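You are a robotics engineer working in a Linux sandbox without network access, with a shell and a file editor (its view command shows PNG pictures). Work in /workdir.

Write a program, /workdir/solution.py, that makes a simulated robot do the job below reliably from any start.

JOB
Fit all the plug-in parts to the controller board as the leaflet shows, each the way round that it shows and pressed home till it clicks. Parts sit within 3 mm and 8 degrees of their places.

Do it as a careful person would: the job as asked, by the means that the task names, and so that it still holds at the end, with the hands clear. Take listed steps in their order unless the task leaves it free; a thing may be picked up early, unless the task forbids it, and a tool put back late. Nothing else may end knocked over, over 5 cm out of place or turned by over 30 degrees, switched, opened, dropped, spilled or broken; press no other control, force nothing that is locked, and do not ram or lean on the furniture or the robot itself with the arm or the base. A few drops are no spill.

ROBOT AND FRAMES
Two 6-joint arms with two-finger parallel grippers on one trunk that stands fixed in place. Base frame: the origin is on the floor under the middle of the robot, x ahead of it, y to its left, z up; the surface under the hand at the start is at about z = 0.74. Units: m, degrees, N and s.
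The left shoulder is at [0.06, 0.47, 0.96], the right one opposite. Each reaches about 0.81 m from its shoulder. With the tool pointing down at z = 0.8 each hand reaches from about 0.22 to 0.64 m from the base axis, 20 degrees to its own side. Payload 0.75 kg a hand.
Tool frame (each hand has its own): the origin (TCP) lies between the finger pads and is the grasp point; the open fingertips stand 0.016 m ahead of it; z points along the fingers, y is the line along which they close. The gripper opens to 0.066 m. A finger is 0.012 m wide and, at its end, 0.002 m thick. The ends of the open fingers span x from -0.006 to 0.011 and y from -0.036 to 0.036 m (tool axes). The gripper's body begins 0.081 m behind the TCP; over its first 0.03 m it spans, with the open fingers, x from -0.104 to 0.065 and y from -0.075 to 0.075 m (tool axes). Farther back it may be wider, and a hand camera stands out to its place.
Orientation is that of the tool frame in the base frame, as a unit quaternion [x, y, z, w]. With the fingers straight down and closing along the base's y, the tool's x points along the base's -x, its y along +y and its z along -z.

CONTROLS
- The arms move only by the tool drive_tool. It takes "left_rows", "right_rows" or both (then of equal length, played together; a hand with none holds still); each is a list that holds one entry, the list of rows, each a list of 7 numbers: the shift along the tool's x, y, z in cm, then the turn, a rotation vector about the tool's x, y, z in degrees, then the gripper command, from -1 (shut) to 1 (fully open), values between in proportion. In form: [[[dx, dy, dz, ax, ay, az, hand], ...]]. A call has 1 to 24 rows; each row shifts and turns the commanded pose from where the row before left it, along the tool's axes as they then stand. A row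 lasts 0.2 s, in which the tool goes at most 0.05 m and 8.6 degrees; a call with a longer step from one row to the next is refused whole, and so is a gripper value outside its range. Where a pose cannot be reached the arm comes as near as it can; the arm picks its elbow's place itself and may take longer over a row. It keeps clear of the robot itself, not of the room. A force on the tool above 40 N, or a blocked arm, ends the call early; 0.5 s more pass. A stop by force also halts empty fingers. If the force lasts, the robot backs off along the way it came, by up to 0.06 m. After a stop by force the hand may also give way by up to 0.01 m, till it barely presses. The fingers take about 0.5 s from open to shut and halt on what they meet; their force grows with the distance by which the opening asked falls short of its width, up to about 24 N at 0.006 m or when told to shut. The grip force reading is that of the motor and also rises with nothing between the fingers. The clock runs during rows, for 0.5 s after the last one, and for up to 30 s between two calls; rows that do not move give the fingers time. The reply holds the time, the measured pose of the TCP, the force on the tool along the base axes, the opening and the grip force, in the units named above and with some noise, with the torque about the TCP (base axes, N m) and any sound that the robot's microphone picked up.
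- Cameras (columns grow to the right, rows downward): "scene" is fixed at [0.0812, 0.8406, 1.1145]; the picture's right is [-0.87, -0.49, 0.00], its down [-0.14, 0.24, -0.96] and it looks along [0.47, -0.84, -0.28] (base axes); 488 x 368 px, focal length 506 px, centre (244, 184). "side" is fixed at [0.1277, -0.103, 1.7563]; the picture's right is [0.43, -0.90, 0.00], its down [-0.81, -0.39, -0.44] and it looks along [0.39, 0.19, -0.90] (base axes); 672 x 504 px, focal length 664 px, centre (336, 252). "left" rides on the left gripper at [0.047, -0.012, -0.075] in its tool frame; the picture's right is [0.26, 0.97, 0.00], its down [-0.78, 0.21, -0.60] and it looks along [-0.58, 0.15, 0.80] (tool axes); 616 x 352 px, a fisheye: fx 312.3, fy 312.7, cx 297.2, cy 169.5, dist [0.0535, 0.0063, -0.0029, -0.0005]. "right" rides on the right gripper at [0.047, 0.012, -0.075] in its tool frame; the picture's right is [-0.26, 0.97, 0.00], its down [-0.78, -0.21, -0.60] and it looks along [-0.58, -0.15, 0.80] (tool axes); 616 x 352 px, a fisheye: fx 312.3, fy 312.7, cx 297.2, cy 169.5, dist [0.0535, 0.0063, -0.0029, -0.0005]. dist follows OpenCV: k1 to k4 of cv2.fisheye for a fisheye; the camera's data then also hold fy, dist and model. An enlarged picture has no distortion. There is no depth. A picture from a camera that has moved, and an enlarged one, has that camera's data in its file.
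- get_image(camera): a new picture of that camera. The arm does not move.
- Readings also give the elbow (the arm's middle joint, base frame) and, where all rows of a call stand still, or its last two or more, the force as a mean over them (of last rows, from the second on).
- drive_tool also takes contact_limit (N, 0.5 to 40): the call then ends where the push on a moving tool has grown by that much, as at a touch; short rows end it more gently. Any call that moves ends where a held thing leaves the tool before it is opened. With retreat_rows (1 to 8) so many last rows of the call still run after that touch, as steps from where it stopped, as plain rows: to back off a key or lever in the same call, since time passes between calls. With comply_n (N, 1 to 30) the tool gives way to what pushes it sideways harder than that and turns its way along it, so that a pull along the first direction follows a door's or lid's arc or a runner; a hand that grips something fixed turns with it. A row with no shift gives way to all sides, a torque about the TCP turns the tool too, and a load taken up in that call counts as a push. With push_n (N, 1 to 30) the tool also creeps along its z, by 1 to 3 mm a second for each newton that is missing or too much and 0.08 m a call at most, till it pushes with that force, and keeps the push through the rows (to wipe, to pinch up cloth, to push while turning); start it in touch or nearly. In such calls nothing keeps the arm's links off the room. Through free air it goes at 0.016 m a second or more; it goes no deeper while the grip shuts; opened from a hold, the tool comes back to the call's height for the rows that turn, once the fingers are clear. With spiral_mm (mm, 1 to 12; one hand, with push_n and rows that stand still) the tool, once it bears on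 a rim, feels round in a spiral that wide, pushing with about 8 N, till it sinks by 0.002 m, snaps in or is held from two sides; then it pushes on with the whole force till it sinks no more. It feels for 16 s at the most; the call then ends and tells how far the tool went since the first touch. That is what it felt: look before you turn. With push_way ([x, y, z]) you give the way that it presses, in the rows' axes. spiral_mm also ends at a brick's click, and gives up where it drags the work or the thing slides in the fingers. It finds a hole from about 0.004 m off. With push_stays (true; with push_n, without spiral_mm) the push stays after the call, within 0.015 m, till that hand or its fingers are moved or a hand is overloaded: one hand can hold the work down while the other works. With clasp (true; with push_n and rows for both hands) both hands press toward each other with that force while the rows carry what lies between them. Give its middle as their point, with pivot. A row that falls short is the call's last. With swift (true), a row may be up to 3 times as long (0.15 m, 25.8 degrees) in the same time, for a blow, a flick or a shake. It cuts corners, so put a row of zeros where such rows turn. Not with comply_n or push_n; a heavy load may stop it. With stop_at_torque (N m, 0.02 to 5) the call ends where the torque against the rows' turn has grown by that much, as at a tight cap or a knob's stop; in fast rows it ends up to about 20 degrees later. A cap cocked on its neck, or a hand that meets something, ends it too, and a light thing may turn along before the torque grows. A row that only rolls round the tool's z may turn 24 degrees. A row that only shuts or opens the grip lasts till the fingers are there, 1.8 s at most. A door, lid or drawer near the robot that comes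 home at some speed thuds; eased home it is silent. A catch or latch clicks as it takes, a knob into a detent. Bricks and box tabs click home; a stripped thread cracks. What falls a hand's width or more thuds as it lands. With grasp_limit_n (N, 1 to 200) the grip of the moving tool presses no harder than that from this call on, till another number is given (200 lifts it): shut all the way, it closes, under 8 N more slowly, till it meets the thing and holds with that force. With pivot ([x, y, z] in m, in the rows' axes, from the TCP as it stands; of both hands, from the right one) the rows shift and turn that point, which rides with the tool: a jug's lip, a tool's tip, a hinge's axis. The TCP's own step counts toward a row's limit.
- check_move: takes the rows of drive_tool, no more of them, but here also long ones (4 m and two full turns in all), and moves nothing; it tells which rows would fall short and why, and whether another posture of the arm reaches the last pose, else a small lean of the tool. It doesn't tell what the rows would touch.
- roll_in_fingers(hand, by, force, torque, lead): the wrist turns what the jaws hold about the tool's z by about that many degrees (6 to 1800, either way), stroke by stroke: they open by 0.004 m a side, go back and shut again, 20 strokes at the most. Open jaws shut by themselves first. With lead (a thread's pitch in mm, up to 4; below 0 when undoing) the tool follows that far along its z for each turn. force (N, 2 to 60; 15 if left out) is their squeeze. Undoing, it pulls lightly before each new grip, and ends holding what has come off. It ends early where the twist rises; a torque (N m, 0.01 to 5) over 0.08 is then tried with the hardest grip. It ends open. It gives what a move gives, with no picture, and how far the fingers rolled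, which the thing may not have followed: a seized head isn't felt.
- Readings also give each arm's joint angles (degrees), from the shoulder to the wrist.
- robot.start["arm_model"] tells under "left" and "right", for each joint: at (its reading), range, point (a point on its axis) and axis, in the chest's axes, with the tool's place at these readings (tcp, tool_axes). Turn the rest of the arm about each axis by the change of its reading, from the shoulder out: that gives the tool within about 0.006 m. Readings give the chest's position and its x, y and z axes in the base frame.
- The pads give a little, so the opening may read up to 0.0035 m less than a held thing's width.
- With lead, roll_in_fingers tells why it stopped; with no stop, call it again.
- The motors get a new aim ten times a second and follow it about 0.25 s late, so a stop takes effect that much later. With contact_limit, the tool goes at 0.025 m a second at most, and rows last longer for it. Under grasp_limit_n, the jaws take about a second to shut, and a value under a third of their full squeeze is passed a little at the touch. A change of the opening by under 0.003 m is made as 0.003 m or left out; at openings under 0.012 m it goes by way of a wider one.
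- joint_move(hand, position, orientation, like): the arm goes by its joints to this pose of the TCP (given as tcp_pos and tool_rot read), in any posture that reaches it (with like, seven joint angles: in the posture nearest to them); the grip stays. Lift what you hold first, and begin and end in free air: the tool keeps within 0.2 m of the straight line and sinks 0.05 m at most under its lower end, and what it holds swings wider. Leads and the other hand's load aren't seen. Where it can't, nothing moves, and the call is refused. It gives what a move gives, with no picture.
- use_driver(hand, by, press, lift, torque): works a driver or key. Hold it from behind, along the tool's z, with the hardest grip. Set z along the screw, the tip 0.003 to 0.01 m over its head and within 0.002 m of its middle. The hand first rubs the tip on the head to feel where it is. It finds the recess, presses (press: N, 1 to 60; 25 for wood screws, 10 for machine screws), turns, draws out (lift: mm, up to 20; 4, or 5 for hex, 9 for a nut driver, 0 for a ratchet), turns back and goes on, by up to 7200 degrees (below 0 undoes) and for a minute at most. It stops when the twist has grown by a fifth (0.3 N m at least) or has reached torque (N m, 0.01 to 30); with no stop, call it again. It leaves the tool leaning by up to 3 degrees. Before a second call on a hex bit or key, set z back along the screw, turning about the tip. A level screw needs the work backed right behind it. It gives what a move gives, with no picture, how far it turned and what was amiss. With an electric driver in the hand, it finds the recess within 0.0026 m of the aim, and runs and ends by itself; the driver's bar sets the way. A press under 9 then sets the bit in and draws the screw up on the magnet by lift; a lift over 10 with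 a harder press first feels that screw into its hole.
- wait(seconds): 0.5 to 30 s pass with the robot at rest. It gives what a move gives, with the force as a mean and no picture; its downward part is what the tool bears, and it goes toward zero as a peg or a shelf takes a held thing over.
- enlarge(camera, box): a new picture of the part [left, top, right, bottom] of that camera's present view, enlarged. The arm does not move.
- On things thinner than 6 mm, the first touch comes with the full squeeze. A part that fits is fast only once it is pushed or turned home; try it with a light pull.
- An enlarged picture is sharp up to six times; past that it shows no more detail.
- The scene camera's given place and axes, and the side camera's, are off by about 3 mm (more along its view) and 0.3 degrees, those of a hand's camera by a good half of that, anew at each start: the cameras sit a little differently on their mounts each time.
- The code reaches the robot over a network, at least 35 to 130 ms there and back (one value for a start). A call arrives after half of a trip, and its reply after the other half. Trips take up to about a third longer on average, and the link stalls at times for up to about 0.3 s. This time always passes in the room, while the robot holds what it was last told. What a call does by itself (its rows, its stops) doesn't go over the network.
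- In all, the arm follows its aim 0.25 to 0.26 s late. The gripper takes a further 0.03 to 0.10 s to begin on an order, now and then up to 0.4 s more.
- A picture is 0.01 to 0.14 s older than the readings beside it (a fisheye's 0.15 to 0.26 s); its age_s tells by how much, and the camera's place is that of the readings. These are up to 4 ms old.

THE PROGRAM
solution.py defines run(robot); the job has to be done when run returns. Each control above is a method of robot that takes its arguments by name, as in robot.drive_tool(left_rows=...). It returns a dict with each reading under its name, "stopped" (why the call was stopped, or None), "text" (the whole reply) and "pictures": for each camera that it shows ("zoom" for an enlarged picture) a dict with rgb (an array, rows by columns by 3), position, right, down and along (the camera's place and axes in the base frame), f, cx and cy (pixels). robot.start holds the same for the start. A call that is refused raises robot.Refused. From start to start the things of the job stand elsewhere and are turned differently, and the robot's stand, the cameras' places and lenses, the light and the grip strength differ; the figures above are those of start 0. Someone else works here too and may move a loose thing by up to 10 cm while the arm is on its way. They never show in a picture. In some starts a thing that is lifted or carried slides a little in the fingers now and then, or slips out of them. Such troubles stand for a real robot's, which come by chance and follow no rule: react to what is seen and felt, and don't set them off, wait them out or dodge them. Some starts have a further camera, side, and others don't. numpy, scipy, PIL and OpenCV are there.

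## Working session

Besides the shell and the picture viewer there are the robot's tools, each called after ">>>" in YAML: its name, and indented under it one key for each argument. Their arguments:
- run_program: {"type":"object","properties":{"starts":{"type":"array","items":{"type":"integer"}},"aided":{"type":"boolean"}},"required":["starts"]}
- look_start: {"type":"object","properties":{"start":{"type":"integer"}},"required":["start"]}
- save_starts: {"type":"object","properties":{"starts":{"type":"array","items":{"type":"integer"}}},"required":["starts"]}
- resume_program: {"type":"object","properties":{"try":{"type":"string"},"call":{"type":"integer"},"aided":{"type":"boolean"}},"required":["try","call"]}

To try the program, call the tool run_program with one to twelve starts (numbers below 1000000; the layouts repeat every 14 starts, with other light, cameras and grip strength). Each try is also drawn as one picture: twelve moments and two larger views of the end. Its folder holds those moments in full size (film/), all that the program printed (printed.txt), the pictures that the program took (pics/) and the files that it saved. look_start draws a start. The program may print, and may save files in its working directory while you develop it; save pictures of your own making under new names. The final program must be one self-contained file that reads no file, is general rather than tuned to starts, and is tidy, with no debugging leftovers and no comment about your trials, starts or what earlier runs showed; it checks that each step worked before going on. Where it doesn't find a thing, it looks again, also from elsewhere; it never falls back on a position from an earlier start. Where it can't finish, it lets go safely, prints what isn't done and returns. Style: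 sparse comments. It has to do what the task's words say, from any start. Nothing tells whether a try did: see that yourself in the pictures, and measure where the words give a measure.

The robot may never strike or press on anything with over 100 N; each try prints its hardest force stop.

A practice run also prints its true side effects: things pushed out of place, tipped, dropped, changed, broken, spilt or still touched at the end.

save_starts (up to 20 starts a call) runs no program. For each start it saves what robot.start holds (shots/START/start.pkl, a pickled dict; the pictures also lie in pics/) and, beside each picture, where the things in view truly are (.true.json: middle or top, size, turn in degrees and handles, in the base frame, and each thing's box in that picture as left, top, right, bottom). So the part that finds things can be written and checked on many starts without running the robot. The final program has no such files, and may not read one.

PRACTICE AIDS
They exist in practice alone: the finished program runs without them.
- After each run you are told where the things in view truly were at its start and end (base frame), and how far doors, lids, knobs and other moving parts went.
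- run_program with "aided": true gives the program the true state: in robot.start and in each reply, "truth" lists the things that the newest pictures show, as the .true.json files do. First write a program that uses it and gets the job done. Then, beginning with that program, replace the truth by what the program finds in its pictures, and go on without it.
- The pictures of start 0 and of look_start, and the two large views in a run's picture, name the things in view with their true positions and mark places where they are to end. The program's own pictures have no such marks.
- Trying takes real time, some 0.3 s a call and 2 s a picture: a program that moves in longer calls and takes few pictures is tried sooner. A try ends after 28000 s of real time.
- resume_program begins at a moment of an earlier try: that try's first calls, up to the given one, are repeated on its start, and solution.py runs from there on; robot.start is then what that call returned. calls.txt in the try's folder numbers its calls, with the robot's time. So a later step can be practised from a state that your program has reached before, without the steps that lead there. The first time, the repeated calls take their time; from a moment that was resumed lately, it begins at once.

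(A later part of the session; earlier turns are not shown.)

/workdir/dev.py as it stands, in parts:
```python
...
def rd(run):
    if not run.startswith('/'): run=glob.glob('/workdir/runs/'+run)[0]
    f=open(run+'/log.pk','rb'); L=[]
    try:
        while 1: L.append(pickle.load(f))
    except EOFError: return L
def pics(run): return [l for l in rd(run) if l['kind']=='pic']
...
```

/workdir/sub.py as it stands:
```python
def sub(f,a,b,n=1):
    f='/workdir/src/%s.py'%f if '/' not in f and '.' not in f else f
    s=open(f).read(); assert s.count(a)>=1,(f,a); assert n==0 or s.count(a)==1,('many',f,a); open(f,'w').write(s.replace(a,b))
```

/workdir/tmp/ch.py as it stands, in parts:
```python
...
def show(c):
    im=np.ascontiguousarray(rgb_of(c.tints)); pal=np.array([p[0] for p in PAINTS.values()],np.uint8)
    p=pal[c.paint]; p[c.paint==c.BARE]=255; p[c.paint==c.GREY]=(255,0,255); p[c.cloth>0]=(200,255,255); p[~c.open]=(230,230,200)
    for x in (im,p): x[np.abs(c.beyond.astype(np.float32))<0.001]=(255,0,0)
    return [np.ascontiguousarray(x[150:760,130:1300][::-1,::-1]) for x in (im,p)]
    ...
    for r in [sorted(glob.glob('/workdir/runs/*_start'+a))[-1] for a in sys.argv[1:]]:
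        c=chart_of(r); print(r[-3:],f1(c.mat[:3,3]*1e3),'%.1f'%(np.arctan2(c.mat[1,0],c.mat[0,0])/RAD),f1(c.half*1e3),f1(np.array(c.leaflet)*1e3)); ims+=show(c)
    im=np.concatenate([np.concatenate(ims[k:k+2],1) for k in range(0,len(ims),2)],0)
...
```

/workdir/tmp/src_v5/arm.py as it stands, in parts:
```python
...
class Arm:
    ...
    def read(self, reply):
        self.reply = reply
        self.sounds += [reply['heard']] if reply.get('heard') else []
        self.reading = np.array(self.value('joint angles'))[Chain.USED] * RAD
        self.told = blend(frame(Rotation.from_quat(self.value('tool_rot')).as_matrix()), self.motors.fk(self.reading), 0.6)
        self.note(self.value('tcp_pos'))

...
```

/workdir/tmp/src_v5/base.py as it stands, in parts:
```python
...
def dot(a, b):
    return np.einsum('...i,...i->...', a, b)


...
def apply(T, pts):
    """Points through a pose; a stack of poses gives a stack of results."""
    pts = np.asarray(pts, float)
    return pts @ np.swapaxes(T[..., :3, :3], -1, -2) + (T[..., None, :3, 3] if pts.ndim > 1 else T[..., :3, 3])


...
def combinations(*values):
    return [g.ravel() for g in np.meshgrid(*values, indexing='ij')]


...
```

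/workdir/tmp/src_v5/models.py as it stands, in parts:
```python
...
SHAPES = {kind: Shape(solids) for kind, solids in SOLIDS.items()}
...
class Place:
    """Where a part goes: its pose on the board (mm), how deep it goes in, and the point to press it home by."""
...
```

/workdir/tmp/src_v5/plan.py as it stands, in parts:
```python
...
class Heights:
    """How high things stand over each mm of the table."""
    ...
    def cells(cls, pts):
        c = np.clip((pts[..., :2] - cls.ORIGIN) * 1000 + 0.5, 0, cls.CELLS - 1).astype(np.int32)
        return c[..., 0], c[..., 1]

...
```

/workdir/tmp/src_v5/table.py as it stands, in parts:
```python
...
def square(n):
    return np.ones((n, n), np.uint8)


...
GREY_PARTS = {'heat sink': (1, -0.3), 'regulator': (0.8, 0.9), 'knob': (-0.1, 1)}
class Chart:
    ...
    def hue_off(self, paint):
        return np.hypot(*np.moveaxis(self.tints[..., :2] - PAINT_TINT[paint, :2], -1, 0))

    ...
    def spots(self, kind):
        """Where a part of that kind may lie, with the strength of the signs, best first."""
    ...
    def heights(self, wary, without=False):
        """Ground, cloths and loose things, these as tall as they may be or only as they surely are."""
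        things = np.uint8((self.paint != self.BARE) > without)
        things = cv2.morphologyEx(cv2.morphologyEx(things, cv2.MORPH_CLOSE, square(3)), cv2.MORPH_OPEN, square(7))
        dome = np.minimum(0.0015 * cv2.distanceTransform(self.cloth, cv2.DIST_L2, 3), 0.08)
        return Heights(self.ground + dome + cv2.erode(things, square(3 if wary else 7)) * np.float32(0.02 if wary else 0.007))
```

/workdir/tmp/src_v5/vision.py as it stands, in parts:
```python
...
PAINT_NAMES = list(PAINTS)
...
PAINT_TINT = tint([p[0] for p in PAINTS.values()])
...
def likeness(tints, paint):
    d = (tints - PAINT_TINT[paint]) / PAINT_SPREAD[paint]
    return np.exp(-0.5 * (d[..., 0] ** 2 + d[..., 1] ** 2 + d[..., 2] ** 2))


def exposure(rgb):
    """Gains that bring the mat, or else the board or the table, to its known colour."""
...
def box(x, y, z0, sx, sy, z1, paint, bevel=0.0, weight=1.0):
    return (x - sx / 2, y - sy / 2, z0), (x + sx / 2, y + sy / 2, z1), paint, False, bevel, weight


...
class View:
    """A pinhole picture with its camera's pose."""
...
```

View /workdir/tmp/a.png

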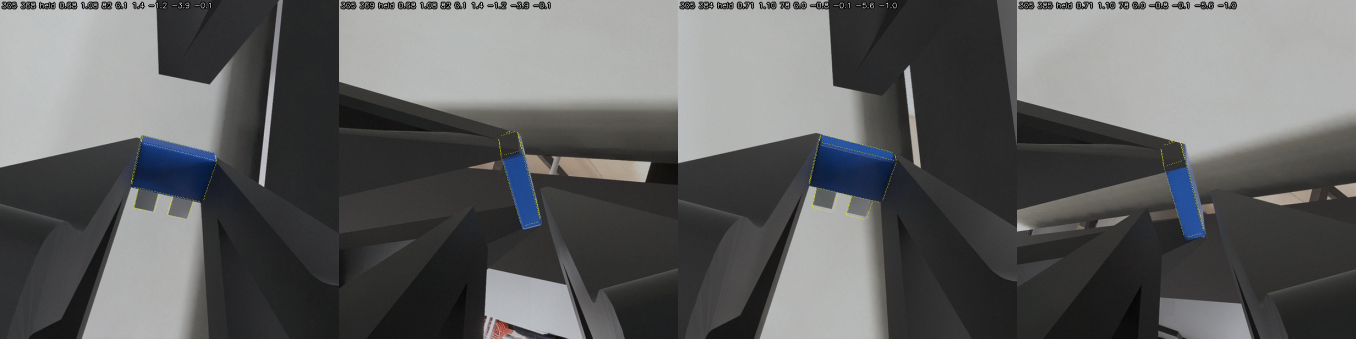

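```bash
cd /workdir; tail -5 dev.py | cut -c1-250; cat tmp/rp.py | cut -c1-200; cat sub.py; python3 - <<'E'
from sub import sub
sub('vision','''        self.rgb, self.f, self.centre, self.pose = rgb * exposure(rgb), f, np.array([cx, cy]), pose
''','''        gains = exposure(rgb)
        self.rgb, self.cast = rgb * gains[1], gains / gains[1]
        self.f, self.centre, self.pose = f, np.array([cx, cy]), pose
''')
sub('models','''[box((k - 1.5) * 5.08, -6.02, 11.1, 3, 0.04, 15.1, 'black') for k in range(4)] +''','''[box((k - 1.5) * 5.08, y, 11.1, 3, 0.04, 15.1, 'black') for k in range(4) for y in (6.02, -6.02)] +''')
sub('models','''Place('plug', -80 + 40 * k, 53, 24.5, 7, (0, 0, 21))''','''Place('plug', -80 + 40 * k, 53, 24.5, 7, (0, 0, 21), either)''')
sub('models','''        self.filled = self.clicked''','''        self.play = np.array([0.00048, 0.0011 if under else 0.00048])
        self.filled = self.clicked''')
E
```

```text
        while 1: L.append(pickle.load(f))
    except EOFError: return L
def pics(run): return [l for l in rd(run) if l['kind']=='pic']
def lview(l):
    v=View(cv2.imdecode(l['jpg'],1) if 'jpg' in l else l['rgb'],l['f'],*l['c'],l['pose']); v.seen,v.sky=(finger_mask(v,l['tool'],l['width']),1) if l['tag'] not in ('held','hover','sits') else (None,0); return v
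exec(open('/workdir/dev.py').read())
import sys,time
f1=lambda a:' '.join('%.1f'%x for x in a)
def rel(S,T): D=inv(S)@T; return f1(np.concatenate([D[:3,3]*1e3,rotvec(D)/RAD]))
def groups(run,tag):
    G=[]
    for i,l in enumerate(pics(run)):
        l['i']=i; l['run']=run.split('/')[-1]
        if l['tag']!=tag: continue
        if G and G[-1][-1]['i']==i-1 and G[-1][-1]['t']==l['t']: G[-1].append(l)
        else: G.append([l])
    return G
def every(tag,*ns): return [g for n in ns for r in runs(n) for g in groups(r,tag)]
def crop(v,items,c,r=90,up=3):
    u,w=v.project(c).astype(int); im=draw(v,items,up); im=np.pad(im,((r*up,)*2,(r*up,)*2,(0,0)))
    return im[w*up:(w+2*r)*up,u*up:(u+2*r)*up]
def sub(f,a,b,n=1):
    f='/workdir/src/%s.py'%f if '/' not in f and '.' not in f else f
    s=open(f).read(); assert s.count(a)>=1,(f,a); assert n==0 or s.count(a)==1,('many',f,a); open(f,'w').write(s.replace(a,b))
```

```bash
cd /workdir; python3 - <<'E'
from sub import sub
sub('/workdir/dev.py','''def pics(run): return [l for l in rd(run) if l['kind']=='pic']
''','''def pics(run):
    P=[l for l in rd(run) if l['kind']=='pic']
    if P and 'balanced' not in P[0]:
        for arm in ('left','right'):
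            b=np.float32([.97,1,1.05])
            for l in [l for l in P if l['arm']==arm and l['tag']=='survey' and .4<l['point'][0]<.55][:3]*2:
                g=exposure(cv2.imdecode(l['jpg'],1)*b); b=b*(g/g[1])**.5
            for l in P:
                if l['arm']==arm: l['balance']=b
    return P
''')
sub('/workdir/dev.py','''v=View(cv2.imdecode(l['jpg'],1) if''','''v=View(cv2.imdecode(l['jpg'],1)*l.get('balance',np.float32(1)) if''')
E
python3 tmp/ch.py 301 305 298 295
```

```text
301 550.9 26.0 752.0 1.5 139.6 369.7 169.6 -243.0 201.0
305 544.1 32.6 752.0 0.5 139.2 369.1 177.2 -90.0 354.0
298 545.7 31.5 752.0 1.7 139.4 368.9 179.4 -126.0 318.0
295 550.2 32.1 752.0 -2.3 140.2 370.3 174.2 -254.0 190.0
```

View /workdir/tmp/a.png

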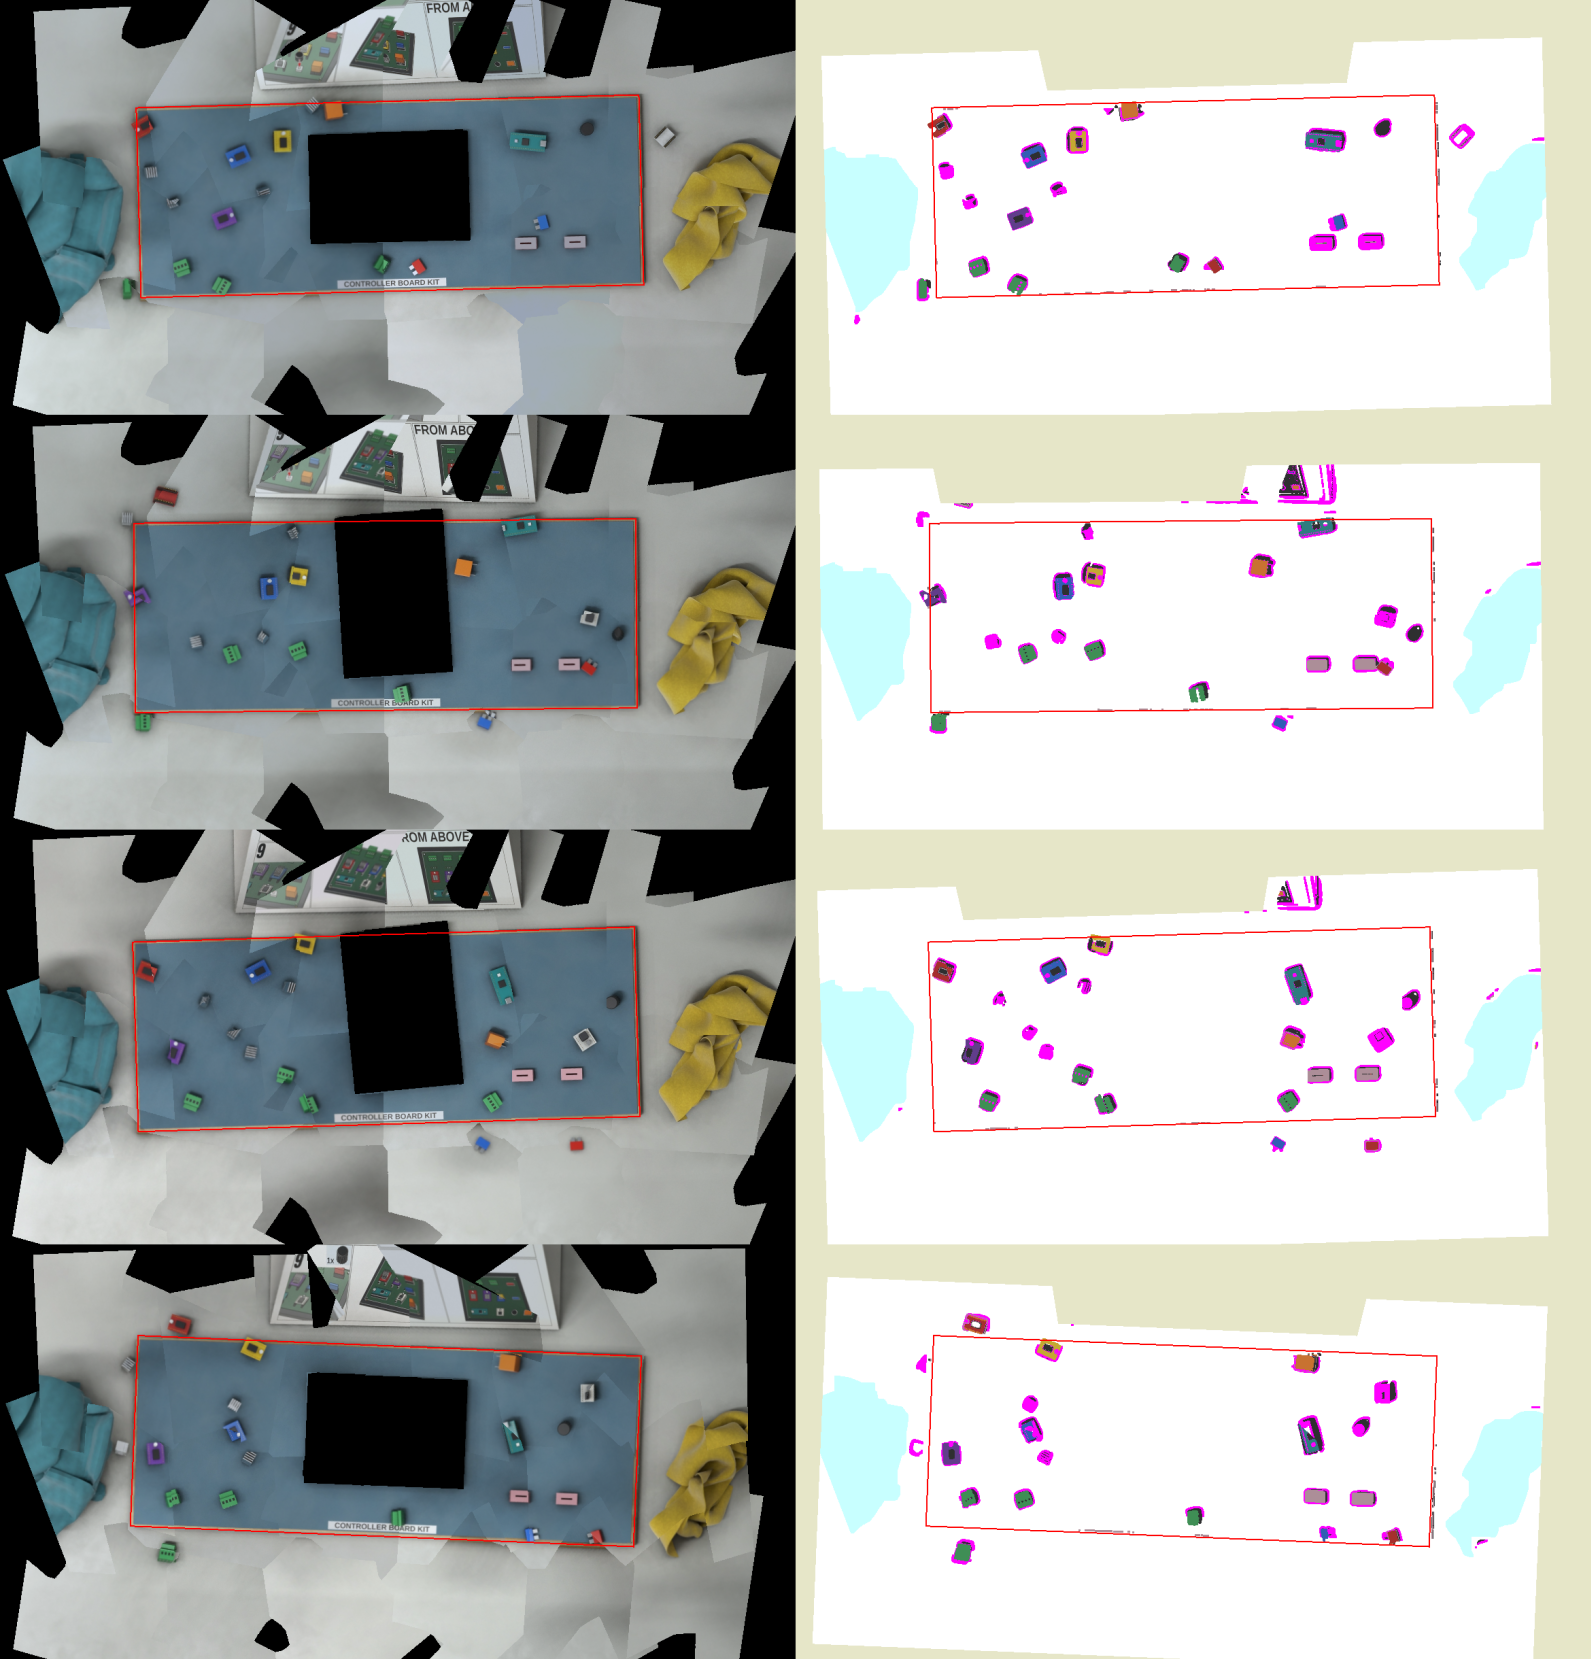

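```bash
cd /workdir; python3 - <<'E'
from sub import sub
sub('table','''        self.rough, self.merit = np.zeros((2, *Heights.CELLS), np.float16)
''','''        self.rough, self.merit = np.zeros((*Heights.CELLS, 2), np.float16), np.zeros(Heights.CELLS, np.float16)
''')
sub('table','''        steep = np.hypot(*np.gradient(tints[..., 2]))
        rough = cv2.blur(np.where(cv2.erode(seen.astype(np.uint8), square(5)), np.minimum(steep, 0.2), 0), (5, 5))
''','''        steep = np.minimum(np.abs(np.stack(np.gradient(tints[..., 2]), -1)), 0.2)
        rough = cv2.blur(steep * cv2.erode(seen.astype(np.uint8), square(5))[..., None], (5, 5))
''')
sub('table','''        light = self.tints[..., 2][Heights.cells(apply(self.mat, np.stack(combinations(x, y, 0.0), 1)))].reshape(len(x), -1)
        rise = cv2.blur(np.float32(light[4:] - light[:-4]), (15, 1))
        row = np.median(rise[:, 210:-210], axis=1).argmax()
        foot = np.minimum(rise[max(row - 3, 0):row + 4].max(0), 0.15)
        left = y[np.convolve(foot, np.ones(420), 'valid').argmax()]
        self.leaflet = x[row] + 0.006, left - 0.012, left + 0.432
''','''        strip = Heights.cells(apply(self.mat, np.stack(combinations(x, y, 0.0), 1)).reshape(len(x), -1, 3))
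        light = np.float32(self.tints[strip][..., 2])
        row = np.median(light[4:] - light[:-4], axis=1, ).argmax()
        row = np.median((light[4:] - light[:-4])[:, 210:-210], axis=1).argmax()
        printed = np.float32(self.rough[strip][row:row + 45].max(2) > 0.025).mean(0)
        starts = y[:-429]
        start = starts[np.argmax(np.convolve(np.minimum(printed, 0.12), np.ones(430) / 430, 'valid') - 0.5 * (starts + 0.215) ** 2)]
        self.leaflet = x[row] + 0.006, start - 0.01, start + 0.44
''')
sub('table','''        row = np.median(light[4:] - light[:-4], axis=1, ).argmax()
''','')
sub('table','''        self.label = (np.abs(x''','''        self.ends = np.abs(y) - self.half[1] > np.abs(x) - self.half[0]
        self.label = (np.abs(x''')
sub('table','''(self.rough > 0.055) | (light < 4.2)''','''rough | (light < 4.2)''')
sub('table','''        light, tinted = self.tints[..., 2], self.hue_off(self.BARE)
''','''        light, tinted = self.tints[..., 2], self.hue_off(self.BARE)
        rough = np.where(rim, np.where(self.ends, self.rough[..., 0], self.rough[..., 1]) > 0.026,
                         np.hypot(self.rough[..., 0], self.rough[..., 1]) > 0.052)
''')
sub('table','''np.where((rim | self.label)[odd] & ~dark, self.BARE, np.where(dark, self.BLACK, self.GREY))[grey]''','''np.where(((rim > rough) | self.label)[odd] & ~dark, self.BARE, np.where(dark, self.BLACK, self.GREY))[grey]''')
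sub('table','''            weights[[SHAPES[kind].paint[0], self.BLACK]] = 1, -0.5 if 'fuse' in kind else 0.2
''','''            far = PAINT_TINT[self.HUES[:7], :2] - PAINT_TINT[SHAPES[kind].paint[0], :2]
            weights[self.HUES[:7]] = np.exp(-dot(far, far) / 0.28 ** 2)
            weights[self.BLACK] = -0.5 if 'fuse' in kind else 0.2
''')
sub('table','''            weights[self.HUES] = -2
''','''            weights[self.HUES] = -1.2
''')
sub('table','''    def heights(self, wary, without=False):
        """Ground, cloths and loose things, these as tall as they may be or only as they surely are."""
        things = np.uint8((self.paint != self.BARE) > without)
''','''    def heights(self, daring=0, without=False):
        """Ground, cloths and loose things; these as big as they may be (0), as they likely are (1), or as they surely are (2)."""
        things = np.uint8((self.paint != self.BARE) > without) | (self.paint == self.PINK)
''')
sub('table','''cv2.erode(things, square(3 if wary else 7)) * np.float32(0.02 if wary else 0.007))''','''cv2.erode(things, square((3, 5, 9)[daring])) * np.float32((0.02, 0.0095, 0.005)[daring]))''')
sub('table','''    BLACK, GREY, WOOD, MAT, BARE = (PAINT_NAMES.index(p) for p in ('black', 'metal', 'wood', 'mat', 'table'))''','''    BLACK, GREY, PINK, WOOD, MAT, BARE = (PAINT_NAMES.index(p) for p in ('black', 'metal', 'pink', 'wood', 'mat', 'table'))''')
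sub('table','''    like = np.max([likeness(tints, p) for p in set(SHAPES[kind].paint)], 0)''','''    like = np.max([likeness(tints, p) for p in set(SHAPES[kind].paint[:None if kind in GREY_PARTS else 1])], 0)''')
E
cat >> tmp/ch.py <<'E'
E
python3 - <<'E'
import re
s=open('/workdir/tmp/ch.py').read()
s=s.replace("ims+=show(c)","ims+=show(c)[1:]; [print('   ',k,' '.join('%.2f(%d,%d)'%(g,*(p[:2]*1e3)) for g,p in c.spots(k)[:n])) for k,n in (('heat sink',9),('regulator',3),('knob',3),('yellow driver',2))]")
open('/workdir/tmp/ch.py','w').write(s)
E
python3 tmp/ch.py 301 305 298 295 303 300
```

```text
301 550.9 26.0 752.0 1.5 139.6 369.7 169.6 -244.0 206.0
    heat sink 0.89(686,140) 0.89(586,377) 0.81(481,-235) 0.79(481,-162) 0.77(481,-255) 0.72(539,345) 0.72(477,-180) 0.70(646,-388) 0.58(559,208)
    regulator 0.71(650,-263) 0.62(486,-249) 0.60(589,378)
    knob 0.84(650,-263) 0.30(564,215) 0.18(597,381)
    yellow driver 0.49(632,187) 0.21(677,108)
305 544.1 32.6 752.0 0.5 139.2 369.1 177.2 -234.0 216.0
    heat sink 0.91(506,310) 0.91(539,-262) 0.85(512,214) 0.81(687,413) 0.71(663,168) 0.62(399,-126) 0.48(711,-175) 0.44(693,-193) 0.38(711,-65)
    regulator 0.76(544,-269) 0.69(518,-310) 0.58(506,308)
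    knob 0.83(518,-310) 0.47(552,-272) 0.30(674,172)
    yellow driver 0.45(603,160) 0.21(616,-83)
298 545.7 31.5 752.0 1.7 139.4 368.9 179.4 -225.0 225.0
    heat sink 0.91(512,231) 0.91(523,-260) 0.81(539,257) 0.75(584,-298) 0.65(589,300) 0.58(608,174) 0.34(602,-428) 0.32(633,-489) 0.30(692,-64)
    regulator 0.76(531,-261) 0.69(589,-305) 0.55(512,231)
    knob 0.61(593,-309) 0.23(545,-135) 0.21(616,172)
    yellow driver 0.45(670,150) 0.17(531,-131)
295 550.2 32.1 752.0 -2.3 140.2 370.3 174.2 -255.0 195.0
    heat sink 0.91(603,255) 0.89(661,411) 0.88(626,-260) 0.84(566,-227) 0.73(525,232) 0.59(561,243) 0.58(577,-149) 0.57(415,-190) 0.55(534,425)
    regulator 0.78(622,-268) 0.68(572,-232) 0.65(575,-160)
    knob 0.60(563,-165) 0.51(576,-237) 0.51(622,-278)
    yellow driver 0.48(686,228) 0.21(665,-151)
303 543.0 13.0 752.0 -1.1 139.8 370.3 171.8 -165.0 285.0
    heat sink 0.94(517,238) 0.92(648,168) 0.90(670,368) 0.89(604,218) 0.64(565,-168) 0.59(712,-246) 0.45(687,-54) 0.43(413,-180) 0.41(713,-221)
    regulator 0.69(558,-262) 0.62(649,170) 0.61(671,366)
    knob 0.84(558,-262) 0.44(550,-182) 0.21(615,220)
    yellow driver 0.46(603,154) 0.21(499,-137)
300 553.2 33.4 752.0 1.1 139.5 370.7 167.5 -225.0 225.0
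    heat sink 0.92(544,-201) 0.90(679,260) 0.87(592,181) 0.82(380,-197) 0.74(559,387) 0.51(668,423) 0.37(398,347) 0.36(401,361) 0.31(494,-297)
    regulator 0.74(544,-208) 0.73(600,-267) 0.57(563,387)
    knob 0.87(599,-267) 0.27(680,-163) 0.25(581,-165)
    yellow driver 0.51(520,230) 0.20(570,-153)
```

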